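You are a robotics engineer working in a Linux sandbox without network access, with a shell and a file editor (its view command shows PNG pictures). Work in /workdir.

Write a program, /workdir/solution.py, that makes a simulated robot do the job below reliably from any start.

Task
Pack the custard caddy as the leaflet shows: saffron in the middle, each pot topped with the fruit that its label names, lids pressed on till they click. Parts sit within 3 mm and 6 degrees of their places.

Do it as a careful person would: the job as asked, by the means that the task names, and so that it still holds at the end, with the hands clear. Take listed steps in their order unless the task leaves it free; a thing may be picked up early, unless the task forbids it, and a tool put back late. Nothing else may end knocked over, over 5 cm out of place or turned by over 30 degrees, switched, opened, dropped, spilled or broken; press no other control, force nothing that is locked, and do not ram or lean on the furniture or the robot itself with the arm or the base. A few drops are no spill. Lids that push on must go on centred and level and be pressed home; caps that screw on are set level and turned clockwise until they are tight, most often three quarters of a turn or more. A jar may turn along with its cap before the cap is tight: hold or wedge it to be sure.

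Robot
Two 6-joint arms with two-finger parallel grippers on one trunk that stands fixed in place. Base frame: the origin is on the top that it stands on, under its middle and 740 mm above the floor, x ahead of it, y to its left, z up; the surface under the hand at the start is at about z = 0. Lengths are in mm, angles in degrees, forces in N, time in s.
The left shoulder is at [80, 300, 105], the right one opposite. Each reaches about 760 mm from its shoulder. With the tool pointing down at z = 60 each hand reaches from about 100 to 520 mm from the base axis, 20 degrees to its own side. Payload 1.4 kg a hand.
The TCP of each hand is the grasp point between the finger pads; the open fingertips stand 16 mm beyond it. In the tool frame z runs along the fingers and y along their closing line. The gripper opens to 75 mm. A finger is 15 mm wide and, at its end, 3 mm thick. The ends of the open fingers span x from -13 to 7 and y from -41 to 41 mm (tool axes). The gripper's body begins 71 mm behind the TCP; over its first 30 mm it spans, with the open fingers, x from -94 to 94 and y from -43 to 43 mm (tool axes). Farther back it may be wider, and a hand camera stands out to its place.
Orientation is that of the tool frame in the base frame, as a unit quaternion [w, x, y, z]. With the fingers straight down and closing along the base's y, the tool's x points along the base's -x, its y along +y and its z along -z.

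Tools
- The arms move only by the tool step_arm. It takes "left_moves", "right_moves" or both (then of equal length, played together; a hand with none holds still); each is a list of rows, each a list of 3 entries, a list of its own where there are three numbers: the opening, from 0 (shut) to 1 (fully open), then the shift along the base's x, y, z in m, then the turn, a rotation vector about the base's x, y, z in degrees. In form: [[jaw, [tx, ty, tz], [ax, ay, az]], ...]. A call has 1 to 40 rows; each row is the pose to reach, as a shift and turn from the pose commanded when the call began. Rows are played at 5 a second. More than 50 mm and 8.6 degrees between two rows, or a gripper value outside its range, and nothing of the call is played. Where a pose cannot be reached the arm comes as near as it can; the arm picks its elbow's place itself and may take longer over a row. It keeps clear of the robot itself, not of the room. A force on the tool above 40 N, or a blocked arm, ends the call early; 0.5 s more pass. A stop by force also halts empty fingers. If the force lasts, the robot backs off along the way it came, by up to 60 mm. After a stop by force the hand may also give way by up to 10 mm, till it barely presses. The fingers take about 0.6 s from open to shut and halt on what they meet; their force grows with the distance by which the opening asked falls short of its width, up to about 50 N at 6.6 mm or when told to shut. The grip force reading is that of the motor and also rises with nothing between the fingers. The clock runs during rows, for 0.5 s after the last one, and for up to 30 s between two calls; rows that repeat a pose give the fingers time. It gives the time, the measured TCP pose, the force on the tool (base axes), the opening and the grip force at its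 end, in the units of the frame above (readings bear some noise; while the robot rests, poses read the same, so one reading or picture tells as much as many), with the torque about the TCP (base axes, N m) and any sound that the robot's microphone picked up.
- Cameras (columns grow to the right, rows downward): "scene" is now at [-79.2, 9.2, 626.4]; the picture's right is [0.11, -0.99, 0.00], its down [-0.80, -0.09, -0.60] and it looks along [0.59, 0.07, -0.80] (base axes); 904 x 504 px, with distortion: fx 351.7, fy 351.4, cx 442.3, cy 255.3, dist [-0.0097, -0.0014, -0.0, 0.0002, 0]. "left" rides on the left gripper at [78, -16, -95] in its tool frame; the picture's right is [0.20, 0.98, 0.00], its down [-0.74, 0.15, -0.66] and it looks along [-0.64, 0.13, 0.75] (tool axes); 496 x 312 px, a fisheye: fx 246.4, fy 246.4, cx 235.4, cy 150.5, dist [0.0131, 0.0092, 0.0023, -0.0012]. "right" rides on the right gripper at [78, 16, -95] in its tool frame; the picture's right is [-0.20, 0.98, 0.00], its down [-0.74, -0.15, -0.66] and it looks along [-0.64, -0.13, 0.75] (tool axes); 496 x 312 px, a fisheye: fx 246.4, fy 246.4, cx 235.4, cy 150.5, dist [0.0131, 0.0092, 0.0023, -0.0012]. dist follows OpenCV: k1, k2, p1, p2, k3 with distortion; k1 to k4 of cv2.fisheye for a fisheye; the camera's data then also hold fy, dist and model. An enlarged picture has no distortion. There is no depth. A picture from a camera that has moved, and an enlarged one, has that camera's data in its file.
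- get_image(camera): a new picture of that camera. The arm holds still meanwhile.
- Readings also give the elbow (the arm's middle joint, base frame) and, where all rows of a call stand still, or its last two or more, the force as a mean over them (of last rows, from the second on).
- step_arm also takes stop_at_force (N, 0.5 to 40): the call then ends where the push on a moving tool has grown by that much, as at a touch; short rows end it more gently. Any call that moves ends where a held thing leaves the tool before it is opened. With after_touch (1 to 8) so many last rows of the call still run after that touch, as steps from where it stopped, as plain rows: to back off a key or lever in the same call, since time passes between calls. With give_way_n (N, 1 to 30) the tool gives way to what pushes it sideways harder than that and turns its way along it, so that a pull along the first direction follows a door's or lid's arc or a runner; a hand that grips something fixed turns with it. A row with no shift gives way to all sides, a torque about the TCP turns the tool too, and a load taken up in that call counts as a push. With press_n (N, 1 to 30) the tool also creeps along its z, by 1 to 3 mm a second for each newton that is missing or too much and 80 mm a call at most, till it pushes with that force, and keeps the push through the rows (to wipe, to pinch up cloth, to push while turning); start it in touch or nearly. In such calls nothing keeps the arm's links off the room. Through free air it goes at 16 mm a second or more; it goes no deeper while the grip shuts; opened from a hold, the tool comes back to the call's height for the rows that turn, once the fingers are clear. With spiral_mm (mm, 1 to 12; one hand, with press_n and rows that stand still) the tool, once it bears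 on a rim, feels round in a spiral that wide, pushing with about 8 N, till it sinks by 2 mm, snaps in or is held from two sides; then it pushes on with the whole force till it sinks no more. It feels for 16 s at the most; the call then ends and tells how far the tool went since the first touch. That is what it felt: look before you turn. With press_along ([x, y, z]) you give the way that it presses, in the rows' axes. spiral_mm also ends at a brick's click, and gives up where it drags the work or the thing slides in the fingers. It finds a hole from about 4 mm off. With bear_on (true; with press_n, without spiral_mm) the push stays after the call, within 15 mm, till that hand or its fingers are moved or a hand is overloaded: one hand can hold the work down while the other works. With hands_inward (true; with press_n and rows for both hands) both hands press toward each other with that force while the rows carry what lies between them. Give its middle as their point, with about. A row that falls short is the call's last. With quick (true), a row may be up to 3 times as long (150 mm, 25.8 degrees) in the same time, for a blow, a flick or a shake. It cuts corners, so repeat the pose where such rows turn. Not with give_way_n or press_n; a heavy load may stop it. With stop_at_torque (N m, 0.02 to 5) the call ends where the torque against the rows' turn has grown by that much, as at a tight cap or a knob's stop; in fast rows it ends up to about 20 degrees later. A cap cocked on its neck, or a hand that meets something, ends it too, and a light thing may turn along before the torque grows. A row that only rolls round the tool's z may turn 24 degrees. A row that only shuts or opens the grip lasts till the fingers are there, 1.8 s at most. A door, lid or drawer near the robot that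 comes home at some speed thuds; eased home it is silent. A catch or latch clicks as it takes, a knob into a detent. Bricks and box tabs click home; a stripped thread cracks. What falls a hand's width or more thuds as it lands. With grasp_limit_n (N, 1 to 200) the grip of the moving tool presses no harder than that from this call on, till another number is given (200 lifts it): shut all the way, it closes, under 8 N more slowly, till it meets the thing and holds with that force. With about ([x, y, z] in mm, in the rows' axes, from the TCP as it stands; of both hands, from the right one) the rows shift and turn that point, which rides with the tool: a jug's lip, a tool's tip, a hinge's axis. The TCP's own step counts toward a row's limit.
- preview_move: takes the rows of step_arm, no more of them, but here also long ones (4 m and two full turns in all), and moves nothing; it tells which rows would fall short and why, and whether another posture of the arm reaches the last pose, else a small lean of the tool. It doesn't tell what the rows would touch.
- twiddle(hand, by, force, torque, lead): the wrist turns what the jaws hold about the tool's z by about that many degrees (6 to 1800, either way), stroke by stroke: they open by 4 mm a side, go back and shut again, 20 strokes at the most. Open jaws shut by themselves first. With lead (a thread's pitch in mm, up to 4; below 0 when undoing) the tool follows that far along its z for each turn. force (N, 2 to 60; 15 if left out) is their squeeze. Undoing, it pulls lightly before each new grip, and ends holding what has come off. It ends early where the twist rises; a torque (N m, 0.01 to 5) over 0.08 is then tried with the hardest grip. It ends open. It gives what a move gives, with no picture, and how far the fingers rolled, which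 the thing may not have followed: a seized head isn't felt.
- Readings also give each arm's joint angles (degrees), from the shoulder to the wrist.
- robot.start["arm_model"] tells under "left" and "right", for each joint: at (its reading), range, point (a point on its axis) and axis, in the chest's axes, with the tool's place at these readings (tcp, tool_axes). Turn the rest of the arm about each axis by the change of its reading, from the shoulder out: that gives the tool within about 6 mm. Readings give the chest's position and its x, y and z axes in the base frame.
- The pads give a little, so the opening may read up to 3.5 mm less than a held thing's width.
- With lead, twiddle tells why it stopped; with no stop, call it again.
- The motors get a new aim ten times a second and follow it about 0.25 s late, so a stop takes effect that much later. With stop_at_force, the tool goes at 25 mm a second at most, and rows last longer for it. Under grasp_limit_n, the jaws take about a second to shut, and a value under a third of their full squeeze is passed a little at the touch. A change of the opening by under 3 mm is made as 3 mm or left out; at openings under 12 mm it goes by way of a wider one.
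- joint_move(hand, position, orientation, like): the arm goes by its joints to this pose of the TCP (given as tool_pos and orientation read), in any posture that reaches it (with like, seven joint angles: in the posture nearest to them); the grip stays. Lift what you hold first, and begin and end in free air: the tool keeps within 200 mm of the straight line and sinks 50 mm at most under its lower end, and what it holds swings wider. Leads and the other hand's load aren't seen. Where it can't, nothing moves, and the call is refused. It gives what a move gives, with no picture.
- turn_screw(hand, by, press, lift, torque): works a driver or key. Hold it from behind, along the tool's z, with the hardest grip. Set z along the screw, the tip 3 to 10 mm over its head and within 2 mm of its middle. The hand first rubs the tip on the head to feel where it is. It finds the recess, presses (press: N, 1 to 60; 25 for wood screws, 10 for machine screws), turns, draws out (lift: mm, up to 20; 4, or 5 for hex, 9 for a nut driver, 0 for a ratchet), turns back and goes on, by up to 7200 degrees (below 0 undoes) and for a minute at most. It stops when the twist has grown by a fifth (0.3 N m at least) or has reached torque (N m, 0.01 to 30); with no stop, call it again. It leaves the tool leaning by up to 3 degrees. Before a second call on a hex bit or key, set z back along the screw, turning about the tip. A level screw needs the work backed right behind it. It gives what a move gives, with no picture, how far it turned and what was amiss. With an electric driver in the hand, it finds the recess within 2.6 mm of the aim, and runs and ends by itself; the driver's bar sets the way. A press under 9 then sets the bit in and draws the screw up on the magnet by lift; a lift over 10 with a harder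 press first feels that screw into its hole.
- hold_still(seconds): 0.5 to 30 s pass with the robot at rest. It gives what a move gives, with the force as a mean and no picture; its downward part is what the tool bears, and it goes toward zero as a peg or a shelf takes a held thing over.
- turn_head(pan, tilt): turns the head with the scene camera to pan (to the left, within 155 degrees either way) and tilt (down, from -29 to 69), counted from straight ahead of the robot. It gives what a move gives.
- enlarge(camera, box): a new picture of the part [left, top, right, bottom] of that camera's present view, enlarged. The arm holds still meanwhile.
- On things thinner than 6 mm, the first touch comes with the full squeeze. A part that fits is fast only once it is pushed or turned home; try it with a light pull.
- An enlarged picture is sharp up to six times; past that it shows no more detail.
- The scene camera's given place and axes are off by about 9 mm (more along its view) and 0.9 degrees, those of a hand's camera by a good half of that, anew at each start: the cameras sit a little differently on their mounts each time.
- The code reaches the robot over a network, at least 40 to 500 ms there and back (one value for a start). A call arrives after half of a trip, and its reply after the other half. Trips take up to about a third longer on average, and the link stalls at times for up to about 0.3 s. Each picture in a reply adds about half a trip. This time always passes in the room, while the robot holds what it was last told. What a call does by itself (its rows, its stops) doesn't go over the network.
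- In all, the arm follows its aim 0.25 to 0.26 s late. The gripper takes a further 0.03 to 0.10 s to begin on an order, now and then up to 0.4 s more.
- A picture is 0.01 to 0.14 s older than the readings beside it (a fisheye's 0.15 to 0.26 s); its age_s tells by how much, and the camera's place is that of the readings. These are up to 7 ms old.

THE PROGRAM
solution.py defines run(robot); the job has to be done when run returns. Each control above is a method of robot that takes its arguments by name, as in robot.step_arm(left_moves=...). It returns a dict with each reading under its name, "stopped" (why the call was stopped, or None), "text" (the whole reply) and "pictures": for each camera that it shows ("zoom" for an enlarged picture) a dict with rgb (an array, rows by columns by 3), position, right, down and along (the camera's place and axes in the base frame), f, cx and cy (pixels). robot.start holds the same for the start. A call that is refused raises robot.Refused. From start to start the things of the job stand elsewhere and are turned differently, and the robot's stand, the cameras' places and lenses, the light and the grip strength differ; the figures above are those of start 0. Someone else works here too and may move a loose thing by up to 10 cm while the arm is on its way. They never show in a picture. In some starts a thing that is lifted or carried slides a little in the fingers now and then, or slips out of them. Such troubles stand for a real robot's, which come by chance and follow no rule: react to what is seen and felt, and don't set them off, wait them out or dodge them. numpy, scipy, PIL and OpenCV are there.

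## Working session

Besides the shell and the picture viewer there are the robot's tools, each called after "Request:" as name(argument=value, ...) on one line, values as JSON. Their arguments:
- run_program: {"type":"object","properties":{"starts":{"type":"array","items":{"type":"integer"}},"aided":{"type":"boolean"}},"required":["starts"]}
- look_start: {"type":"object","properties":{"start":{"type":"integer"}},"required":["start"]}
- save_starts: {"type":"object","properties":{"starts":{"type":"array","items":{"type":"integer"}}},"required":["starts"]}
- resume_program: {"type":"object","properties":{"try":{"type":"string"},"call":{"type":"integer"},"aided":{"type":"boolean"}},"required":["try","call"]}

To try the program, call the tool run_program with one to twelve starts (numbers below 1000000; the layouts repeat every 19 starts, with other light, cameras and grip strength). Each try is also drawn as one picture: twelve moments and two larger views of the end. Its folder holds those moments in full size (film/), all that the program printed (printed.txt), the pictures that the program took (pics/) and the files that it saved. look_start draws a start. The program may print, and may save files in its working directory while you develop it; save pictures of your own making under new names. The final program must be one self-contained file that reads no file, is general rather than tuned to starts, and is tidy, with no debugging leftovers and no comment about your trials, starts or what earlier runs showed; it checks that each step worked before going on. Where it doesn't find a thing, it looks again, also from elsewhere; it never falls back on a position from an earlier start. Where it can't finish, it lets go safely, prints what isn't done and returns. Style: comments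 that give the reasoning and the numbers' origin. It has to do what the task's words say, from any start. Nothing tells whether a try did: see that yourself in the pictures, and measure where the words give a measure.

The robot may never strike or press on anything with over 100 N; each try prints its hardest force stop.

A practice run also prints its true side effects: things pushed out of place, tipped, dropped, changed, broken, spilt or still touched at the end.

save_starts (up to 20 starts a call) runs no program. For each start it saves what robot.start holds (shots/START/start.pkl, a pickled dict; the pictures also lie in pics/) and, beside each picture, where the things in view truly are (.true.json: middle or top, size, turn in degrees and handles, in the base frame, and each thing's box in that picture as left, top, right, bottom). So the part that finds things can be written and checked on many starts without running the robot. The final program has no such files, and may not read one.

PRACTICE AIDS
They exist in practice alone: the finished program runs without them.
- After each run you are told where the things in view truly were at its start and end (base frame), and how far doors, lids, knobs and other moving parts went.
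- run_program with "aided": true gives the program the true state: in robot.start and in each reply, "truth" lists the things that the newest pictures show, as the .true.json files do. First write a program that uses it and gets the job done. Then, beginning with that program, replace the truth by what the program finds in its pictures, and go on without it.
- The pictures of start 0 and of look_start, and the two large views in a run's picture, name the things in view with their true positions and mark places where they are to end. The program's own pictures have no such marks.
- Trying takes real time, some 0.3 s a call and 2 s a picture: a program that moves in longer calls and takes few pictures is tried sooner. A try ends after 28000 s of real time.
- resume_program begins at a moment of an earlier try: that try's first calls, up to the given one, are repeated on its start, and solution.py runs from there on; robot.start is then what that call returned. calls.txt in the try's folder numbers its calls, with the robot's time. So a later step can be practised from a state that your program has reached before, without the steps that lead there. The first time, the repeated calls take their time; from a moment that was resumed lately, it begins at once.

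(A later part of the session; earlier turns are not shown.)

```bash
cd /workdir && cat src/00_head.py src/10_geometry.py src/20_kinematics.py src/30_edges.py
```

```text
"""Pack the custard caddy."""
import cv2
import numpy as np
from scipy.ndimage import gaussian_filter1d
from scipy.optimize import least_squares
from scipy.spatial import ConvexHull
from scipy.spatial.transform import Rotation


# ---------------------------------------------------------------------------
# Geometry. Lengths are in mm and angles in radians; a pose is a 4 x 4 matrix.
# Most helpers also take stacks of poses.
# ---------------------------------------------------------------------------

DEG = np.pi / 180
X, Y, UP = np.eye(3)


class Trouble(Exception):
    """A step didn't work; the message says which."""


def norm(v):
    return np.linalg.norm(v, axis=-1)


def unit(v):
    return v / (norm(v)[..., None] + 1e-12)


def rot(turn):
    turn = np.asarray(turn, float)
    return Rotation.from_rotvec(turn.reshape(-1, 3)).as_matrix().reshape(turn.shape + (3,))


def rot_about(axis, angle):
    return rot(np.asarray(angle, float)[..., None] * axis)


def turn_of(R):
    return Rotation.from_matrix(R.reshape(-1, 3, 3)).as_rotvec().reshape(R.shape[:-1])


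def pose(R=np.eye(3), p=(0, 0, 0)):
    R, p = np.asarray(R, float), np.asarray(p, float)
    T = np.zeros(np.broadcast_shapes(R.shape[:-2], p.shape[:-1]) + (4, 4))
    T[..., :3, :3], T[..., :3, 3], T[..., 3, 3] = R, p, 1
    return T


def inv(T):
    R = np.swapaxes(T[..., :3, :3], -1, -2)
    return pose(R, -(R @ T[..., :3, 3:])[..., 0])


def place_of(T, points):
    """Points (n x 3, or one) of frame T in the frame that T is given in."""
    points = np.asarray(points, float)
    if points.ndim == 1:
        return T[..., :3, :3] @ points + T[..., :3, 3]
    return points @ np.swapaxes(T[..., :3, :3], -1, -2) + T[..., None, :3, 3]


def shifted(T, shift):
    return pose(T[..., :3, :3], T[..., :3, 3] + shift)


def moved(T, step):
    """T shifted by step[:3] and turned about its own origin by step[3:], in outer axes."""
    return pose(rot(step[..., 3:]) @ T[..., :3, :3], T[..., :3, 3] + step[..., :3])


def step_between(A, B):
    """The step that moves A onto B."""
    turn = turn_of(B[..., :3, :3] @ np.swapaxes(A[..., :3, :3], -1, -2))
    return np.concatenate([B[..., :3, 3] - A[..., :3, 3], turn], -1)


def standing(x, y, z, yaw=0.0):
    return pose(rot_about(UP, yaw), np.stack(np.broadcast_arrays(x, y, z), -1))


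def tilt_of(T):
    return np.arccos(np.clip(T[..., 2, 2], -1, 1))


def yaw_of(T):
    return np.arctan2(T[..., 1, 0], T[..., 0, 0])


def least_turn(a, b):
    """The smallest rotation that takes direction a to direction b."""
    axis = np.cross(a, b)
    if norm(axis) < 1e-9 and a @ b < 0:
        return rot(np.pi * unit(np.cross(a, X if abs(a[0]) < 0.9 else Y)))
    return rot(unit(axis) * np.arctan2(norm(axis), a @ b))


def tool_axes(heading, lean):
    """Fingers down and closing level, their tips swung by `lean` toward `heading`."""
    return rot_about(UP, heading) @ rot_about(Y, -np.asarray(lean)) @ np.diag([-1.0, 1.0, -1.0])


def grid(*axes):
    """All combinations of the given values, one flat array for each axis."""
    return [a.ravel() for a in np.meshgrid(*axes, indexing="ij")]


# ---------------------------------------------------------------------------
# Kinematics. The numbers are robot.start["arm_model"] turned to the posture
# with the upper arm upright and the forearm and tool level, counted from the
# foot of the first axis. The dummy third joint is left out.
# ---------------------------------------------------------------------------

FOOT = {"left": np.array([60.0, 300, 0]), "right": np.array([60.0, -300, 0])}
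JOINT_AT = np.array([[0, 0, 64], [20, 0, 105], [20, 0, 369], [265, 0, 429],
                     [339.1, 0, 429], [339.1, 0, 429]])
JOINT_AXIS = np.array([UP, Y, Y, Y, UP, X])
TOOL_AT_ZERO = pose([[0, 0, 1], [0, 1, 0], [-1, 0, 0]], [505.4, 0, 385])
WRIST_IN_TOOL = place_of(inv(TOOL_AT_ZERO), JOINT_AT[5])
UPPER_ARM, FOREARM, WRIST_LINK = 264.0, np.hypot(245, 60), 74.1
ELBOW_STRAIGHT = -np.arctan2(245, 60)
# The joints' ranges, less a few degrees for corrections; the elbow stays 14 degrees from straight.
JOINT_LOW = np.array([-140, -80, -62, -84, -80, -112]) * DEG
JOINT_HIGH = np.array([140, 110, 78, 84, 80, 112]) * DEG
# Rough link weights (N) and centres; they only shape the sag, whose size is calibrated.
LINK_WEIGHT = [0, 14.4, 9.6, 4.6, 3.9, 5.9]
LINK_CENTRE = np.array([[0, 0, 80], [20, 0, 237], [142, 0, 399], [302, 0, 429],
                        [339, 0, 429], [405, 0, 429]])


def link_poses(q):
    """How each of the six links has moved from the zero posture."""
    T, links = np.eye(4), []
    for k in range(6):
        R = rot_about(JOINT_AXIS[k], q[..., k])
        T = T @ pose(R, JOINT_AT[k] - R @ JOINT_AT[k])
        links.append(T)
    return links


def forward(q):
    return link_poses(q)[5] @ TOOL_AT_ZERO


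def inverse(T):
    """Joint angles (elbow up) for tool poses. Too far away gives a straight elbow."""
    wrist = place_of(T, WRIST_IN_TOOL)
    yaw = np.arctan2(wrist[..., 1], wrist[..., 0])
    R = rot_about(UP, -yaw) @ T[..., :3, :3] @ TOOL_AT_ZERO[:3, :3].T
    pitch = np.arctan2(-R[..., 2, 0], R[..., 0, 0])
    pitch = np.where(pitch < -np.pi / 2, pitch + 2 * np.pi, pitch)
    out = norm(wrist[..., :2]) - WRIST_LINK * np.cos(pitch) - JOINT_AT[1, 0]
    up = wrist[..., 2] + WRIST_LINK * np.sin(pitch) - JOINT_AT[1, 2]
    bend = np.arccos(np.clip((out ** 2 + up ** 2 - UPPER_ARM ** 2 - FOREARM ** 2)
                             / (2 * UPPER_ARM * FOREARM), -1, 1))
    shoulder = np.arctan2(out, up) - np.arctan2(FOREARM * np.sin(bend),
                                                UPPER_ARM + FOREARM * np.cos(bend))
    elbow = bend + ELBOW_STRAIGHT
    return np.stack([yaw, shoulder, elbow, pitch - shoulder - elbow,
                     np.arcsin(np.clip(R[..., 1, 0], -1, 1)),
                     np.arctan2(-R[..., 1, 2], R[..., 1, 1])], -1)


def gravity_torques(q):
    """The torque (N m) of the arm's own weight about each joint."""
    links = link_poses(q)
    moment, weight, torques = 0.0, 0.0, []
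    for k in range(5, -1, -1):
        moment = moment + LINK_WEIGHT[k] * place_of(links[k], LINK_CENTRE[k])
        weight += LINK_WEIGHT[k]
        lever = moment - weight * place_of(links[k], JOINT_AT[k])
        torques.append(np.sum(np.cross(lever, -UP) * (links[k][..., :3, :3] @ JOINT_AXIS[k]), -1))
    return np.stack(torques[::-1], -1) / 1000


class ArmModel:
    """Turns the motors' readings into the true tool pose, and back.

    The errors are a misplaced camera (6 numbers), the joints' zeros (6), their sag under
    load (6) and a misplaced foot (6). Before any picture each is taken to lie within SPREAD
    of USUAL: the sizes that the robot's description gives, and a sag of some tenths of a
    degree per N m in the small wrist motors.
    """

    USUAL = np.r_[np.zeros(12), np.array([0, 0.03, 0.05, 0.3, 0.3, 0]) * DEG, np.zeros(6)]
    SPREAD = np.r_[[6.0] * 3, [0.5 * DEG] * 3, np.array([1.5, 0.7, 0.8, 2.5, 1.5, 1.8]) * DEG,
                   np.array([0.01, 0.03, 0.06, 0.15, 0.15, 0.01]) * DEG,
                   [12.0, 12.0, 4.0], np.array([0.6, 0.8, 1.2]) * DEG]

    def __init__(self, side, given_mount, errors=USUAL):
        self.side, self.given_mount, self.errors = side, given_mount, errors
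        self.mount = moved(given_mount, errors[:6])
        self.given_foot = pose(p=FOOT[side])
        self.foot = moved(self.given_foot, errors[18:])

    def bend(self, q):
        return self.errors[6:12] + self.errors[12:18] * gravity_torques(q)

    def joints_read(self, reading):
        return inverse(inv(self.given_foot) @ reading)

    def reading_at(self, q):
        return self.given_foot @ forward(q)

    def tool_at(self, q):
        return self.foot @ forward(q + self.bend(q))

    def joints_for(self, tool):
        """The readings of the joints that put the tool truly at this pose."""
        q = inverse(inv(self.foot) @ tool)
        return q - self.bend(q - self.errors[6:12])

    def slack(self, tool):
        """How far the joints stay from their limits there; negative if out of reach."""
        q = self.joints_for(tool)
        room = np.minimum(q - JOINT_LOW, JOINT_HIGH - q).min(-1)
        bent = inverse(inv(self.foot) @ tool)[..., 2] > ELBOW_STRAIGHT + 10 * DEG
        return np.where(bent, room, -1.0)

    def calibrated(self, sightings, fingers):
        """The model that best explains (joint readings, true camera pose) pairs.

        `fingers` is the Fit of the tool in the camera's picture, if there is one. A pose is
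        trusted to 0.5 mm and 0.15 degrees: the rounding of the readings and the joints' play.
        """
        q = np.array([s[0] for s in sightings])
        seen = np.array([s[1] for s in sightings])
        noise = np.r_[[0.5] * 3, [0.15 * DEG] * 3]

        def trial(z):
            return ArmModel(self.side, self.given_mount, self.USUAL + z * self.SPREAD)

        def misfit(z):
            model = trial(z)
            parts = [z, (step_between(seen, model.tool_at(q) @ model.mount) / noise).ravel()]
            if fingers is not None:
                parts.append(fingers.weight @ step_between(fingers.pose, inv(model.mount)))
            return np.concatenate(parts)

        start = (self.errors - self.USUAL) / self.SPREAD
        return trial(least_squares(misfit, start, loss="soft_l1", f_scale=2.0).x)


# ---------------------------------------------------------------------------
# Fitting shapes to pictures. A shape lists samples of the edges that it shows
# to an eye, one a row: the point, the direction along the edge, a direction
# across it, and the change of colour expected on crossing that way. A colour
# is three logarithms: of the brightness, of red over green and of green over
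# blue. Differences of these don't depend on the light or the colour cast.
# ---------------------------------------------------------------------------

POINT, ALONG, ACROSS, CHANGE = slice(0, 3), slice(3, 6), slice(6, 9), slice(9, 12)


def brighter(size):
    return [size, 0, 0]


def any_change(size):
    """An edge of about this contrast, which may go either way."""
    return [size, np.nan, np.nan]


def edge_rows(points, along, across, change):
    return np.hstack([np.broadcast_to(np.asarray(a, float), points.shape)
                      for a in (points, along, across, change)])


def line(a, b, across, count, change):
    a, b = np.asarray(a, float), np.asarray(b, float)
    share = (np.arange(count)[:, None] + 1) / (count + 1)
    return edge_rows(a + share * (b - a), unit(b - a), across, change)


def rectangle(x0, x1, y0, y1, z, spacing, change):
    nx, ny = max(2, round((x1 - x0) / spacing)), max(2, round((y1 - y0) / spacing))
    return np.vstack([line((x0, y0, z), (x1, y0, z), -Y, nx, change),
                      line((x0, y1, z), (x1, y1, z), Y, nx, change),
                      line((x0, y0, z), (x0, y1, z), -X, ny, change),
                      line((x1, y0, z), (x1, y1, z), X, ny, change)])


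def arc(radius, z, change, eye=X, span=(0, 180), count=48, centre=(0, 0)):
    """The part of a level circle that lies `span` degrees either way from the eye's side."""
    angle = (np.arange(count) + 0.5) * 360 / count - 180
    angle = angle[(abs(angle) >= span[0]) & (abs(angle) <= span[1])] * DEG
    angle = angle + np.arctan2(eye[1], eye[0])
    out = np.stack([np.cos(angle), np.sin(angle), 0 * angle], 1)
    return edge_rows(radius * out + [centre[0], centre[1], z], np.cross(UP, out), out, change)


class Convex:
    """The hull of some points, its faces coloured by `paint(centres, normals)`.

    Colours count against the white of the table and the boards. The edges that show
    are the outline, and the creases between faces of unlike colour.
    """

    def __init__(self, cloud, paint, count):
        hull = ConvexHull(cloud)
        self.cloud, self.count, self.planes = cloud[hull.vertices], count, hull.equations
        a, b, c = cloud[hull.simplices.T]
        self.centres, self.areas = (a + b + c) / 3, norm(np.cross(b - a, c - a)) / 2
        self.colours = np.broadcast_to(paint(self.centres, self.planes[:, :3]), self.centres.shape)
        face, corner = np.nonzero(hull.neighbors > np.arange(len(self.planes))[:, None])
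        self.faces = np.stack([face, hull.neighbors[face, corner]], 1)
        self.starts = cloud[hull.simplices[face, (corner + 1) % 3]]
        self.spans = cloud[hull.simplices[face, (corner + 2) % 3]] - self.starts
        self.crease = norm(np.diff(self.colours[self.faces], axis=1)[:, 0]) > 0.15

    def edges(self, eye):
        facing = (self.planes @ np.r_[eye, 1] > 0)[self.faces]
        shown = np.flatnonzero((facing[:, 0] != facing[:, 1]) | (facing[:, 0] & self.crease))
        ends = np.cumsum(norm(np.cross(self.spans[shown], unit(self.starts[shown] - eye))))
        at = (np.arange(self.count) + 0.5) * ends[-1] / self.count
        pick = np.searchsorted(ends, at)
        k = shown[pick]
        share = (ends[pick] - at) / np.diff(ends, prepend=0)[pick]
        points = self.starts[k] + share[:, None] * self.spans[k]
        near, far = np.where(facing[k, :1], self.faces[k], self.faces[k, ::-1]).T
        across = unit(np.cross(self.spans[k], points - eye))
        across *= np.sign(np.sum(across * (points - self.centres[near]), 1))[:, None]
        change = facing[k].all(1)[:, None] * self.colours[far] - self.colours[near]
        return edge_rows(points, unit(np.cross(across, points - eye)), across, change)


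class View:
    """An enlarged picture (these have no distortion) and the pose of its camera.

    It is `plain` while the things of interest are seen against the white table.
    """

    def __init__(self, picture, camera):
        self.rgb = np.asarray(picture["rgb"])
        self.f, self.centre = picture["f"], np.array([picture["cx"], picture["cy"]])
        self.size = np.array(self.rgb.shape[1::-1])
        self.camera, self.plain = camera, True
        self.hidden = np.zeros(self.rgb.shape[:2], np.uint8)
        self._colours = {}

    @property
    def eye(self):
        return self.camera[:3, 3]

    def colours(self, blur):
        """The smoothed picture's colours; 8 is added to quieten the grain in the dark."""
        if blur not in self._colours:
            rgb = cv2.GaussianBlur(self.rgb.astype(np.float32), (0, 0), blur) + 8
            log = np.log(rgb)
            self._colours[blur] = np.dstack([np.log(cv2.cvtColor(rgb, cv2.COLOR_RGB2GRAY)), log[..., :2] - log[..., 1:]])
        return self._colours[blur]

    def depth(self, points):
        return (points - self.eye) @ self.camera[:3, 2]

    def project(self, points):
        local = (points - self.eye) @ self.camera[:3, :3]
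        return self.centre + self.f * local[..., :2] / np.maximum(local[..., 2:], 1.0)

    def ray(self, pixel):
        flat = (np.asarray(pixel, float) - self.centre) / self.f
        return unit(flat @ self.camera[:3, :2].T + self.camera[:3, 2])

    def point_at_height(self, pixel, z):
        ray = self.ray(pixel)
        return self.eye + ray * (z - self.eye[2]) / np.minimum(ray[..., 2:], -1e-3)

    def shows(self, pixels):
        inside = np.all((pixels > 2) & (pixels < self.size - 3), -1)
        at = np.clip(np.rint(pixels), 0, self.size - 1).astype(int)
        return inside & (self.hidden[at[..., 1], at[..., 0]] == 0)

    def paint(self, mask, points, margin=0.0):
        """Fills the silhouette of convex points, widened by `margin` mm, in a mask."""
        points = points[self.depth(points) > 15]
        if len(points) >= 3:
            hull = cv2.convexHull(np.clip(self.project(points), -9000, 9000).astype(np.int32))
            cv2.fillConvexPoly(mask, hull, 1)
            width = round(2 * margin * self.f / self.depth(points).mean())
            if width > 1:
                cv2.polylines(mask, [hull], True, 1, min(width, 200))
        return mask

    def hide(self, points, margin=0.0):
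        self.paint(self.hidden, points, margin)


class Crossings:
    """For one shape in one view: how much of an edge there is along each sample's normal."""

    def __init__(self, shape, T, view, basis, reach):
        rows = shape.edges(place_of(inv(T), view.eye))
        self.expected = len(rows)
        rows = rows[view.shows(view.project(place_of(T, rows[:, POINT])))]
        self.view, self.points = view, rows[:, POINT]
        points = place_of(T, self.points)
        self.pixels = view.project(points)
        along = unit(view.project(points + 0.05 * rows[:, ALONG] @ T[:3, :3].T) - self.pixels)
        across = view.project(points + 0.05 * rows[:, ACROSS] @ T[:3, :3].T) - self.pixels
        self.normal = along @ np.array([[0.0, 1], [-1, 0]])
        self.normal *= np.sign(np.sum(self.normal * across, 1))[:, None]
        self.slopes = self.slopes_at(T, basis)
        # Sample no finer than the shape's own detail, so that big soft edges look sharp.
        self.pixels_per_mm = view.f / max(view.depth(T[:3, 3]), 40.0)
        self.pitch = float(np.clip(np.round(2 * shape.detail * self.pixels_per_mm) / 2, 1, 4))
        wanted = reach * self.pixels_per_mm if reach else 2.5 * norm(self.slopes).max(initial=0)
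        self.half = int(np.clip(wanted / self.pitch, 3, 90))
        self.strength = self.measure(along, rows[:, CHANGE]) if len(rows) else np.zeros((0, 2 * self.half + 1))

    def offsets_at(self, T):
        moved_to = self.view.project(place_of(T, self.points))
        return np.sum((moved_to - self.pixels) * self.normal, -1)

    def slopes_at(self, T, basis):
        return ((self.offsets_at(moved(T, 1e-3 * basis.T)) - self.offsets_at(T)) / 1e-3).T

    def measure(self, along, change):
        steps = np.arange(-self.half - 3, self.half + 4)[:, None] * self.pitch
        colours = 0.0
        for side in (-1.5, 0.0, 1.5):
            at = self.pixels[:, None] + steps * self.normal[:, None] + side * self.pitch * along[:, None]
            colours = colours + cv2.remap(self.view.colours(0.7 * self.pitch), at.astype(np.float32), None,
                                          cv2.INTER_LINEAR, borderMode=cv2.BORDER_REPLICATE) / 3
        # Brightness is sharp: half of a change falls within one sample either side. The cameras
        # smear hue, so that is compared three samples either side.
        light, hue = colours[:, 4:-2, 0] - colours[:, 2:-4, 0], colours[:, 6:, 1:] - colours[:, :-6, 1:]
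        wanted_light, wanted_hue = change[:, :1], np.nan_to_num(change[:, 1:])
        by_light = light / (0.5 * wanted_light + 1e-6)
        by_light = np.where(np.isnan(change[:, 1:2]), abs(by_light), np.maximum(by_light, 0))
        # Where the hue changes it decides, for a shadow can reverse the brightness; that only sharpens.
        like = np.einsum("nsc,nc->ns", hue, unit(wanted_hue))
        unlike = np.sqrt(np.maximum(norm(hue) ** 2 - like ** 2, 0))
        by_hue = np.clip((like - 0.5 * unlike) / (0.6 * norm(wanted_hue)[:, None] + 1e-6), 0, 1.5)
        if not self.view.plain:
            by_hue = np.minimum(norm(hue) / 0.25 + abs(light) / 0.15, 1.5)
        by_hue *= 0.8 + 0.5 * np.sqrt(abs(light) / (0.5 * abs(wanted_light) + 0.1))
        return np.where(norm(wanted_hue)[:, None] > 0.2, by_hue, by_light)

    def nearest(self, width):
        """The best edge within about `width` samples of each sample: its offset and strength."""
        s, k = self.strength, np.arange(len(self.strength))
        peak = (s[:, 1:-1] >= s[:, :-2]) & (s[:, 1:-1] > s[:, 2:])
        near = np.exp(-0.5 * (np.arange(1 - self.half, self.half) / width) ** 2)
        j = np.argmax(np.tanh(s[:, 1:-1]) * peak * near, 1) + 1
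        left, top, right = s[k, j - 1], s[k, j], s[k, j + 1]
        fine = np.clip(0.5 * (left - right) / np.minimum(left - 2 * top + right, -1e-9), -0.5, 0.5)
        return j - self.half + fine, top * peak[k, j - 1]


class Fit:
    """A fitted pose, the share of the edges in view that were found, and the share in view.

    `weight` times a step from the pose gives that step in standard deviations.
    """

    def __init__(self, T, score=0.0, shown=0.0, weight=np.zeros((6, 6))):
        self.pose, self.score, self.shown, self.weight = T, score, shown, weight

    def is_real(self, view):
        """A true fit finds a third of a part's edges by their hues, or half by any change; a false one far fewer."""
        return self.score > (0.25 if view.plain else 0.38)


def freedom(shift, turn=0.0, axes=np.eye(3), lever=(0, 0, 0)):
    """Columns: the steps of one standard deviation that a fit may make.

    Shifts (mm) and turns (degrees) count along `axes`; the turns are about the point that
    lies at `lever` from the shape's origin.
    """
    shifts = (axes * np.broadcast_to(shift, 3)).T
    turns = (axes * np.broadcast_to(turn, 3) * DEG).T
    steps = np.vstack([np.hstack([shifts, 0 * shifts]),
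                       np.hstack([np.cross(lever, turns), turns])])
    return steps[norm(steps) > 0].T


def search(shape, T, view, basis, rng):
    """Random search, coarse to fine, for the step that lays most samples on edges."""
    c = Crossings(shape, T, view, basis, None)
    count, samples = basis.shape[1], np.arange(len(c.strength))
    mean, spread = np.zeros(count), np.eye(count)
    for share in (0.12, 0.08, 0.05, 0.03, 0.02):
        trials = mean + rng.standard_normal((700, count)) @ spread.T
        trials[0] = mean
        blur = max(0.8, share * c.half / 2.5)
        strength = gaussian_filter1d(np.tanh(c.strength ** 2), blur, axis=1) * max(1.0, blur)
        strength[:, [0, -1]] = 0
        at = np.clip(np.rint(trials @ c.slopes.T / c.pitch).astype(int) + c.half, 0, 2 * c.half)
        found = strength[samples, at].sum(1) / (len(samples) + 1)
        best = trials[np.argsort(0.004 * np.sum(trials ** 2, 1) - found)[:24]]
        mean = best[:5].mean(0)
        spread = np.linalg.cholesky((best - mean).T @ (best - mean) / 20 + 1e-4 * np.eye(count))
    return moved(T, basis @ mean)


def refine(shape, T, view, basis, prior):
    """Gauss-Newton on the nearest edges, in ever narrower windows, held gently to `prior`."""
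    unbasis = np.linalg.pinv(basis)
    for width in (4.0, 2.5, 1.5, 1.0, 1.0):
        c = Crossings(shape, T, view, basis, 3 * width * shape.detail)
        offset, strength = c.nearest(width)
        slopes, trust = c.slopes / c.pitch, np.tanh(strength ** 2)
        drift, z = unbasis @ step_between(prior, T), np.zeros(basis.shape[1])
        for _ in range(4):
            # Neighbouring samples err alike, so each is given an error of a whole sample.
            weights = trust / (1 + ((offset - slopes @ z) / (0.5 * width)) ** 2)
            z = np.linalg.solve(slopes.T @ (weights[:, None] * slopes) + np.eye(len(z)),
                                slopes.T @ (weights * offset) - drift)
        T = moved(T, basis @ z)
    hits = trust * np.exp(-0.5 * (offset - slopes @ z) ** 2)
    values, vectors = np.linalg.eigh(slopes.T @ (weights[:, None] * slopes))
    return Fit(T, hits.sum() / max(len(hits), 12), len(hits) / c.expected,
               (vectors * np.sqrt(np.maximum(values, 0))).T @ unbasis)


def fit(shape, guesses, view, leeway, tries=1):
    """The best Fit of a shape in a view, from one or more guesses at its pose.

    `leeway` is a freedom, or a function that gives the freedom for a guess. A shape that is
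    larger than its model looks nearer; `shape.doubt` is that share, which is taken out again.
    """
    rng, best = np.random.default_rng(0), None
    for guess in np.reshape(guesses, (-1, 4, 4)):
        nearer = np.r_[shape.doubt * (view.eye - guess[:3, 3]), 0, 0, 0]
        basis = np.column_stack([leeway(guess) if callable(leeway) else leeway, nearer])
        for _ in range(tries):
            T = guess
            for share in (1.0, 0.4):
                T = search(shape, T, view, share * basis, rng)
            result = refine(shape, T, view, basis, guess)
            result.pose = moved(result.pose, -nearer * (np.linalg.pinv(basis)[-1] @ step_between(guess, result.pose)))
            if best is None or result.score * result.shown > best.score * best.shown:
                best = result
    return best
```

```bash
cd /workdir && cat src/35_solids.py src/40_shapes.py src/50_robot.py
```

```text
# ---------------------------------------------------------------------------
# Solids, for keeping clear of things and for knowing what hides what.
# ---------------------------------------------------------------------------

def ring(radius, z, count=24):
    angle = np.arange(count) * 2 * np.pi / count
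    return np.stack([radius * np.cos(angle), radius * np.sin(angle), z + 0 * angle], 1)


def turned(*profile, count=48):
    """Points on a body of revolution, from (radius, z) pairs."""
    return np.vstack([ring(radius, z, count) for radius, z in profile])


def block(low, high, spacing):
    """Points all over the surface of a box."""
    axes = [np.linspace(a, b, 1 + int(np.ceil((b - a) / spacing))) for a, b in zip(low, high)]
    points = np.stack(grid(*axes), 1)
    return points[np.any((points == low) | (points == high), 1)]


class Prism:
    """An upright box, or with `rounded` a cylinder, between two corners, less its `hollows`."""

    def __init__(self, low, high, rounded=False, hollows=()):
        low, high = np.array(low, float), np.array(high, float)
        self.middle, self.half, self.hollows = (low + high) / 2, (high - low) / 2, hollows
        self.radius = self.half[:2].min() if rounded else 0.0
        self.core = self.half[:2] - self.radius
        corners = np.stack(grid([-1, 1], [-1, 1], [-1, 1]), 1) * np.r_[self.core, self.half[2]]
        self.cloud = np.unique((self.middle + corners[:, None] + ring(self.radius, 0, 16)).reshape(-1, 3), axis=0)

    def distance(self, points):
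        """Signed distance from the surface, negative inside."""
        offset = abs(points - self.middle)
        flat = offset[..., :2] - self.core
        side = norm(np.maximum(flat, 0)) + np.minimum(flat.max(-1), 0) - self.radius
        end = offset[..., 2] - self.half[2]
        distance = np.hypot(np.maximum(side, 0), np.maximum(end, 0)) + np.minimum(np.maximum(side, end), 0)
        for hollow in self.hollows:
            distance = np.maximum(distance, -hollow.distance(points))
        return distance


def bore(radius, floor, x=0, y=0):
    return Prism((x - radius, y - radius, floor), (x + radius, y + radius, 500), rounded=True)


# A finger's sections as measured in the hand's pictures: z, back x, front x, thickness.
FINGER = np.array([[16.5, -7, 6, 3], [3, -18, 6.5, 5], [-12, -31, 7, 7.5], [-35, -52, 8, 17], [-60, -70, 11, 28]])
# The gripper's body lies behind the fingers; the wrist's motors follow it up to 270 mm from the TCP.
BODY = np.vstack([block((-94, -45, -180), (12, 45, -71), 28), block((-84, -40, -270), (-4, 40, -215), 45)])
CAMERA_CASE = block((-15, -15, -28), (15, 15, 4), 16)


def finger_points(opening):
    points = []
    for z in (16.5, 13, 9.5, 6, 1, -5, -12, -23, -35, -48, -60):
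        back, front, thickness = (np.interp(-z, -FINGER[:, 0], column) for column in FINGER[:, 1:].T)
        x, y, side = grid(np.linspace(back, front, 2 + int((front - back) / 12)), [0, thickness], [-1, 1])
        points.append(np.stack([x, side * (opening / 2 + y), z + 0 * x], 1))
    return np.vstack(points)


def hand_points(opening, mount):
    return np.vstack([finger_points(opening), BODY, place_of(mount, CAMERA_CASE)])

# ---------------------------------------------------------------------------
# The shapes. Sizes and colour changes were measured in enlarged pictures from
# several sides. `detail` (mm) is the step at which a shape's edges are sampled.
# ---------------------------------------------------------------------------

CADDY_TOP, WELL_FLOOR = 28.7, 11.2
WELL_DEPTH = CADDY_TOP - WELL_FLOOR
# Heights in a pot: the custard, the shoulder on which the lid comes to sit, and the rim.
CUSTARD_TOP, SHOULDER, RIM = 43.8, 45.3, 53.0
# Each label's well (mm from the middle well) and its ink's colour against the wood.
WELLS = {"apple": (-50, 50), "banana": (50, 50), "strawberry": (-50, -50), "grape": (50, -50)}
INKS = {"apple": (-0.38, -0.35, 0.25), "banana": (0.09, 0.0, 0.55),
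        "strawberry": (-0.59, 0.5, -0.1), "grape": (-0.65, 0.2, -0.4)}


class Caddy:
    """Origin: on the table under the middle well; the labels read along x."""

    name, detail, doubt = "caddy", 0.5, 0.0
    solid = Prism((-100, -105, 0), (100, 100, CADDY_TOP),
                  hollows=[bore(18.55, WELL_FLOOR)] + [bore(28.55, WELL_FLOOR, *xy) for xy in WELLS.values()])

    def __init__(self, filled=()):
        rows = [rectangle(-100, 100, -105, 100, CADDY_TOP, 12, any_change(0.2))]
        if "tin" not in filled:
            rows.append(arc(18.55, 26.8, brighter(0.25), count=20))
        for name, (x, y) in WELLS.items():
            ink, middle = np.array(INKS[name]), 61 * np.sign(x)
            rows.append(rectangle(middle - 30.85, middle + 30.85, y - 50.85, y - 34.15, 29.2, 6, -ink))
            # The yellow ring differs from the wood in hue alone, which the cameras smear.
            if name != "banana":
                rows.append(arc(33.4, 29, brighter(-0.7 * ink[0]), count=28, centre=(x, y)))
                rows.append(arc(31.2, 29, brighter(0.7 * ink[0]), count=28, centre=(x, y)))
            if name not in filled:
                rows.append(arc(28.55, 26.8, brighter(0.25), count=28, centre=(x, y)))
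        self.rows = np.vstack(rows)

    def edges(self, eye):
        return self.rows


class Fingers:
    """The dark outline of the fingers as their own camera sees it; origin: the TCP."""

    detail, doubt = 0.2, 0.0
    # x, y beyond half the opening, z
    INNER = np.array([[-45.3, 1.8, -30], [-6.7, -0.1, 14.6], [5, 0.3, 16.4]])
    OUTER = np.array([[6.2, 2.9, 14], [6.15, 4.9, 3], [6.35, 7.5, -12], [7.1, 16.6, -35]])
    CORNERS = np.array([[-7, 0, 16], [6, 0, 16.5], [6, 3, 16], [-7, 3, 15], [6.4, 7.5, -12],
                        [8, 0, -12], [-30, 0, -12], [-30, 7.5, -12], [-70, 2, -60], [11, 2, -60],
                        [11, 30, -60], [-70, 30, -60]])

    def __init__(self, opening):
        rows, self.solids = [], []
        for side in (-1, 1):
            def placed(points):
                return (points + Y * opening / 2) * [1, side, 1]
            for nodes, counts, across in ((self.INNER, (16, 10), -side), (self.OUTER, (8, 6, 8), side)):
                nodes = placed(nodes)
                rows += [line(a, b, across * Y, n, brighter(0.5))
                         for a, b, n in zip(nodes, nodes[1:], counts)]
            self.solids += [placed(self.CORNERS[:8]), placed(self.CORNERS[4:])]
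        self.rows = np.vstack(rows)

    def edges(self, eye):
        return self.rows


class Board:
    name, solid = "board", Prism((-130, -120, 0), (130, 120, 10))


class Leaflet:
    """Origin: the middle of its foot, z running up the card, which leans back."""

    name, lean, solid = "leaflet", 17 * DEG, Prism((0, -215, 0), (12, 215, 300))


class Post:
    """The robot's own middle column, which carries the head."""

    name, solid = "post", Prism((-120, -50, 0), (40, 50, 700))


class Plate:
    """What an arm is bolted on, with the margin that the robot itself keeps from it."""

    name, solid = "plate", Prism((-70, -125, 0), (75, 125, 56))


class Part:
    """A loose thing. Origin: the middle of its underside when it sits as in the caddy.

    `rests` are the attitudes in which it can lie on a flat top. A part that `spins` looks the
    same at any turn about its z. One that `rolls` is too round to show a tilt; it is taken as it lies.
    """

    def __init__(self, name, hull, rests, spins=False, rolls=False, detail=0.25, doubt=0.008, hollows=()):
        self.name, self.hull, self.spins, self.rolls = name, hull, spins, rolls
        self.detail, self.doubt = detail, doubt
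        self.rests = np.concatenate([np.reshape(R, (-1, 3, 3)) for R in rests])
        self.solid = Prism(hull.cloud.min(0), hull.cloud.max(0), spins or rolls, hollows)

    def edges(self, eye):
        return self.hull.edges(eye)

    def leeway(self, T, shift, turn, axes=np.eye(3)):
        """The freedom for fitting it near this pose, less the turns that don't show.

        A round part's heading shows only faintly, so it is never known as well as another's.
        """
        own = np.diag([0, 0, 2] if self.rolls else [1, 1, not self.spins])
        turns = T[:3, :3] @ own @ T[:3, :3].T @ (axes * turn) * DEG
        directions, sizes, _ = np.linalg.svd(turns)
        return np.hstack([freedom(shift, 0, axes),
                          freedom(0, np.round(sizes / DEG, 3), directions, T[:3, :3] @ self.solid.middle)])

    def lying_leeway(self, T, shift, turn, height=2.0):
        """The same for a part at rest, which is level unless it is taken to lean on something."""
        slant = np.arccos(np.clip(self.rests[:, 2] @ T[2, :3], -1, 1)).min()
        tilt = turn if slant > 5 * DEG else 1.0
        return self.leeway(T, (shift, shift, height), (tilt, tilt, turn))


class Tin(Part):
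    """A gold ring shines on the near side of its cap."""

    def edges(self, eye):
        return np.vstack([self.hull.edges(eye)]
                         + [arc(radius, 38.6, any_change(0.3), eye, (0, 85), 36) for radius in (16.3, 17.2)])


class Pot(Part):
    """From afar the clear wall hardly shows beside the custard; from near its foot and sides do, too."""

    CUSTARD = Convex(turned((26.6, 4), (26.6, 42.5)), lambda c, n: (-0.1, 0.1, 0.55), 48)

    def edges(self, eye):
        if norm(eye) > 450:
            return np.vstack([self.CUSTARD.edges(eye), arc(26.7, 42.4, brighter(-0.12), eye, (0, 70), 40),
                              arc(24.6, 52.9, brighter(-0.15), eye, (0, 75), 40),
                              arc(25.4, 52.9, any_change(0.25), eye, (95, 180), 40),
                              arc(28.1, SHOULDER, any_change(0.2), eye, (0, 80), 30)])
        faint = any_change(0.15)
        sides = rot_about(UP, np.array([-1, 1]) * np.arccos(28.1 / max(norm(eye[:2]), 28.2))) @ unit(eye * [1, 1, 0])
        return np.vstack([self.CUSTARD.edges(eye), arc(28, 1, faint, eye, (0, 70), 40),
                          arc(26.7, 42.3, faint, eye, (0, 70), 30), arc(28.1, SHOULDER, faint, eye, (0, 100), 30),
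                          arc(23.7, RIM, faint, eye, (0, 70), 30), arc(25.3, RIM, faint, eye, (80, 180), 40)]
                         + [line(28.1 * side, 28.1 * side + SHOULDER * UP, side, 7, faint) for side in sides])


class Lid(Part):
    """A clear dome on a frosted skirt.

    From afar the skirt's top shows as a bright ring. From near all its edges show, but the
    hand's shadow may darken any of its faces.
    """

    def edges(self, eye):
        if norm(eye) > 450:
            skirt = [arc(26.6, 8.1, brighter(0.25), count=56), arc(29.55, 8.1, brighter(-0.17), count=40)]
        else:
            faint = any_change(0.15)
            skirt = [arc(26.6, 8.1, faint), arc(29.55, 8.1, faint),
                     arc(26.6, 0, faint, eye, (115, 180)), arc(29.55, 0, any_change(0.25), eye, (0, 70))]
        return np.vstack([self.hull.edges(eye), *skirt])


class Squeezed:
    """A soft part as it looks when pressed to a share of its width along an axis of its own."""

    def __init__(self, part, axis, share):
        self.part, self.detail, self.doubt = part, part.detail, 0.02
        self.strain = np.eye(3) + (share - 1) * np.outer(axis, axis)

    def edges(self, eye):
        middle = self.part.solid.middle
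        rows = self.part.edges(middle + np.linalg.solve(self.strain, eye - middle))
        return edge_rows(middle + (rows[:, POINT] - middle) @ self.strain, rows[:, ALONG] @ self.strain,
                         rows[:, ACROSS], rows[:, CHANGE])


class Sunk:
    """A part that stands in a well, which hides its lower edges."""

    def __init__(self, part):
        self.part, self.detail, self.doubt = part, part.detail, part.doubt

    def edges(self, eye):
        rows = self.part.edges(eye)
        return rows[rows[:, 2] > WELL_DEPTH]


def yaws(count, R=np.eye(3), span=360):
    return rot_about(UP, np.arange(count) * span * DEG / count) @ R


def wedge(radius, angle, half_length, long_radius, skin, flesh):
    """A piece of an ellipsoid with cut ends. It lies on a cut face, its skin toward +y."""
    x, swing = grid(np.linspace(-half_length, half_length, 13), np.linspace(0, angle, 9))
    r = radius * np.sqrt(1 - (x / long_radius) ** 2)
    cloud = np.vstack([np.stack([x, r * np.cos(swing), r * np.sin(swing)], 1), [-half_length * X, half_length * X]])
    cuts = np.array([X, -X, -UP, [0, -np.sin(angle), np.cos(angle)]])
    return Convex(cloud - Y * radius / 2,
                  lambda c, n: np.where((n @ cuts.T).max(1, keepdims=True) > 0.999, flesh, skin), 80)


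def berry():
    """The strawberry's radius is a cubic in the direction. Its tip points along +y, away from the green leaves."""
    x, y, z = BALL.T
    radius = (15.29 + 0.93 * x - 1.32 * y + 0.2 * z + 0.73 * x * y - x * z - 0.32 * y * z - 2.11 * x * y * z
              + x * x * (0.2 - 0.57 * x - 0.43 * y + 0.59 * z) + y * y * (-0.19 - 3.9 * x + 2.38 * y + 2.89 * z))
    cloud = np.maximum(BALL * radius[:, None] + (0.05, -0.4, 14), (-99, -99, 0))
    return Convex(cloud, lambda c, n: (-1.3, 0.95, 0.0), 70)


def leafiness(view, T):
    """A third of how much greener than chance the picture is where the strawberry's leaves would show.

    Its outline is a rounded triangle; only the leaves tell which corner is the tip.
    """
    def colours(points):
        pixels = view.project(place_of(T, points))
        return cv2.remap(view.colours(2), pixels[None].astype(np.float32), None, cv2.INTER_LINEAR)[0]
    leaves = np.vstack([ring(2, 0, 6), ring(4.5, 0, 12)]) @ ON_SIDE.T + (2.7, -14.5, 15.5)
    light, red, _ = (colours(leaves) - np.median(colours(9 * BALL + 14 * UP), 0)).T
    facing = -unit(place_of(inv(T), view.eye))[1]
    return (np.mean((red < -0.5) & (light < 0.6)) - 0.3) * np.clip(facing + 0.25, 0, 0.3)


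BALL = turned(*[(np.sin(a), np.cos(a)) for a in np.linspace(0.01, np.pi - 0.01, 15)], count=28)
UPRIGHT, ON_SIDE, UPSIDE_DOWN = rot_about(X, np.array([0, 90, 180]) * DEG)
POT = Pot("pot", Convex(turned((28.1, 0), (28.1, SHOULDER), (25.4, RIM)), lambda c, n: (-0.1, 0.16, 0.7), 40),
          [UPRIGHT, yaws(12, ON_SIDE), UPSIDE_DOWN], spins=True, hollows=[bore(23.6, CUSTARD_TOP)])
LID = Lid("lid", Convex(turned((29.55, 0), (29.44, 25), (26.8, 33), (23.5, 39), (20.6, 42.1)),
                        lambda c, n: any_change(-0.2), 40), [UPRIGHT, yaws(12, ON_SIDE), UPSIDE_DOWN], spins=True)
TIN = Tin("tin", Convex(turned((17.4, 0), (18.05, 29.6), (18.03, 38.4)), lambda c, n: np.where(
    c[:, 2:] > 29.6, (-1.0, 0.9, 0.14), (-0.45, 0.3, 1.1)), 90),
    [UPRIGHT, yaws(12, ON_SIDE), UPSIDE_DOWN], spins=True)
BANANA = Part("banana", Convex(turned((13.05, 0), (14.55, 1.9), (14.55, 14.4), (13.05, 16.3)), lambda c, n: np.where(
    abs(n[:, 2:]) > 0.99, (0.15, 0.06, 0.32), (-0.1, 0.09, 0.42)), 70),
    [UPRIGHT, yaws(6, ON_SIDE, 180)], spins=True)
GRAPE = Part("grape", Convex(BALL * (12.1, 11, 11.1) + 11.2 * UP, lambda c, n: (-1.1, 0.5, -0.12), 50),
             [yaws(4, span=180)], rolls=True, doubt=0.012)
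STRAWBERRY = Part("strawberry", berry(), [yaws(18)], rolls=True, detail=0.4, doubt=0.015)
APPLE = Part("apple", wedge(24.2, 64 * DEG, 18, 25.15, (-0.7, 0.7, 0.36), (-0.1, 0.06, 0.3)), [yaws(12)])
LEMON = Part("lemon", wedge(24, 58 * DEG, 25, 31, (-0.3, 0.1, 1.2), (-0.35, 0.0, 0.5)), [yaws(12)])


# ---------------------------------------------------------------------------
# The robot's controls, in terms of true poses.
# ---------------------------------------------------------------------------

FULL_OPENING = 75.0
# Row lengths, a row lasting 0.2 s: well under the limits of 50 mm and 8.6 degrees.
FREE_PACE, CARRY_PACE, SLOW_PACE = (36.0, 7 * DEG), (20.0, 4 * DEG), (7.0, 2 * DEG)
# How far each joint trails its command when crept to and fro, less a fifth against overshoot.
FRICTION = np.array([0.12, 0.4, 0.4, 0.28, 0.2, 0.12]) * DEG
# How stiffly the motors hold their joints (N m a radian), from the give under a known push.
STIFFNESS = np.array([80, 80, 80, 15, 15, 15])
# Lids click at about this force (N).
CLICK_FORCE = 21
# Joint angles that draw an arm up and out of the scene camera's view of the table.
REST = {"left": np.array([20, -25, -10, 80, 0, 0]) * DEG,
        "right": np.array([-20, -25, -10, 80, 0, 0]) * DEG}


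def camera_pose(picture):
    axes = np.stack([picture["right"], picture["down"], picture["along"]], 1)
    return pose(Rotation.from_matrix(axes).as_matrix(), picture["position"])


def tool_reading(reply, side):
    w, x, y, z = reply[side + "_orientation"]
    return pose(Rotation.from_quat([x, y, z, w]).as_matrix(), reply[side + "_tool_pos"])


class Lens:
    """Takes enlarged pictures of given points with one of the cameras."""

    def __init__(self, robot, name):
        given = robot.start["pictures"][name]
        self.robot, self.name, self.fisheye = robot, name, given.get("model") == "fisheye"
        self.f, self.centre = given["f"], np.array([given["cx"], given["cy"]])
        self.size = np.array(np.shape(given["rgb"])[1::-1])

    def pixels(self, camera, points):
        """Where points lie in the plain picture; its slight distortion doesn't matter here."""
        local = place_of(inv(camera), points)
        if self.fisheye:
            angle = np.arctan2(norm(local[..., :2]), local[..., 2])
            return self.centre + self.f * angle[..., None] * unit(local[..., :2])
        return self.centre + self.f * local[..., :2] / np.maximum(local[..., 2:], 1.0)

    def sees(self, camera, points):
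        pixels = self.pixels(camera, points)
        return np.all((pixels > 0) & (pixels < self.size), -1)

    def enlarge(self, low, high):
        low = np.clip(low, 0, self.size - 40)
        box = [float(v) for v in (*low, *np.clip(high, low + 40, self.size))]
        return self.robot.enlarge(camera=self.name, box=box)["pictures"]["zoom"]

    def picture(self, camera, points):
        pixels = self.pixels(camera, points)
        return self.enlarge(pixels.min(0), pixels.max(0))


def straight(A, B):
    """Poses from A to B, close enough together to stand for the line."""
    step = step_between(A, B)
    count = 2 + int(max(norm(step[:3]) / 8, norm(step[3:]) / (2 * DEG)))
    return moved(A, np.linspace(0, 1, count)[:, None] * step)


class Arm:
    """One arm, its gripper and its camera.

    Every move is given as a change from the last reading. The command's lead over the reading
    is thereby carried along, and nothing has to be known about it after a stop.
    """

    def __init__(self, robot, side):
        self.robot, self.side, self.lens = robot, side, Lens(robot, side)
        mount = inv(tool_reading(robot.start, side)) @ camera_pose(robot.start["pictures"][side])
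        self.model = ArmModel(side, mount)
        self.jaw, self.lead = FULL_OPENING, 0 * FRICTION
        self.calibrated, self.load, self.clicked = False, None, False
        self.note(robot.start)

    def note(self, reply):
        self.reply = reply
        self.q = self.read = self.model.joints_read(tool_reading(reply, self.side))
        self.opening = reply[self.side + "_gripper_width"]
        self.clicked |= any(word in str(reply.get("heard")) for word in ("snap", "click"))

    @property
    def tool(self):
        return self.model.tool_at(self.q)

    @property
    def camera(self):
        return self.tool @ self.model.mount

    def send(self, steps, **options):
        """Plays rows; true if they ran to their end."""
        rows = [[float(self.jaw / FULL_OPENING), (s[:3] / 1000).tolist(), (s[3:] / DEG).tolist()]
                for s in steps]
        self.note(self.robot.step_arm(**{self.side + "_moves": rows}, **options))
        return not self.reply["stopped"]

    def play(self, rows, **options):
        """Goes through rows of joint readings, each joint led by its friction's width."""
        leads = [self.lead]
        for change in np.diff(np.vstack([self.q, rows]), axis=0):
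            leads.append(np.clip(leads[-1] + 3 * change, -FRICTION, FRICTION))
        aims = self.model.reading_at(np.vstack([self.q, rows]) + leads)
        # Twenty rows turn the tool by less than half a turn, which a rotation vector can hold.
        # The last one is repeated, so that the arm is at rest for readings and pictures.
        for k in range(0, len(rows), 20):
            part = aims[k + 1:k + 21]
            if not self.send(step_between(aims[k], np.concatenate([part, part[-1:]])), **options):
                self.lead = 0 * FRICTION
                return False
        self.lead = np.clip(leads[-1] + rows[-1] - self.q, -FRICTION, FRICTION)
        return True

    def follow(self, joints, pace, **options):
        """Goes along a path of joint readings, starting and ending softly."""
        joints = np.vstack([self.q, joints])
        poses = self.model.reading_at(joints)
        steps = step_between(poses[:-1], poses[1:])
        length = np.cumsum(np.maximum(norm(steps[:, :3]) / pace[0], norm(steps[:, 3:]) / pace[1]))
        count = int(np.ceil(length[-1])) + 1
        speeds = np.r_[0.5, np.ones(max(count - 2, 0)), 0.5]
        at = np.cumsum(speeds) / speeds.sum() * length[-1]
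        return self.play(np.stack([np.interp(at, np.r_[0, length], q) for q in joints.T], 1), **options)

    def glide(self, tool, pace=SLOW_PACE, **options):
        """Moves the tool along a straight line."""
        return self.follow(self.model.joints_for(straight(self.tool, tool)[1:]), pace, **options)

    def miss(self, tool):
        """How far the tool is from a pose; height counts by half, a degree as a millimetre."""
        step = step_between(self.tool, tool)
        return max(norm(step[:3] * (1, 1, 0.5)), norm(step[3:]) / DEG)

    def settle(self, tool, within):
        """Corrects until the reading agrees, each move erring anew by about 1 mm; false if blocked.

        Corrections that take no effect add up to a push. Friction can swallow 6 mm of them;
        at 8 mm something is in the way, and they are taken back.
        """
        swallowed = np.zeros(6)
        for _ in range(9):
            if self.miss(tool) < within:
                break
            if not self.glide(tool):
                return False
            swallowed += step_between(self.tool, tool)
            if norm(swallowed[:3]) > 8:
                self.send(-swallowed * [[0.5], [1], [1]])
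                return False
        return True

    def press(self, forces):
        """Bears straight down with each force in turn, until a click has been heard.

        The wrist is softer than the shoulder, so a command straight into the work would push
        askew. Instead each joint is led by just the angle that its share of the load takes up.
        """
        start, force = self.q, 0.0
        give = -step_between(forward(start), forward(start + 1e-4 * np.eye(6)))[:, 2] / 1e-4 / 1000 / STIFFNESS

        def ramp(first, last, rows):
            aims = self.model.reading_at(start + np.r_[np.linspace(first, last, rows), last, last][:, None] * give)
            return self.send(step_between(aims[0], aims[1:]))

        for more in forces:
            # After a stop the robot has let up by itself.
            if not ramp(force, more, 2 + int(more - force) // 3):
                return
            force = more
            if self.clicked and force >= CLICK_FORCE:
                break
        ramp(force, 0, 8)

    def rise(self, height):
        """Goes straight up, or as nearly so as the joints allow."""
        joints = self.model.joints_for(straight(self.tool, shifted(self.tool, height * UP))[1:])
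        low, high = np.minimum(JOINT_LOW - 2 * DEG, self.q), np.maximum(JOINT_HIGH + 2 * DEG, self.q)
        return self.follow(np.clip(joints, low, high), SLOW_PACE)

    def set_jaw(self, opening, **options):
        self.jaw = float(np.clip(opening, 0, FULL_OPENING))
        self.send(np.zeros((3, 6)), **options)

    def look(self, points):
        """A View of these points with the fingers marked as hidden."""
        picture = self.lens.picture(self.camera, points)
        # The camera's place is a second reading of the arm, about as noisy as the first.
        self.q = (self.read + self.model.joints_read(camera_pose(picture) @ inv(self.model.given_mount))) / 2
        view = View(picture, self.camera)
        for solid in Fingers(self.opening).solids:
            view.hide(place_of(self.tool, solid), 1.0)
        return view
```

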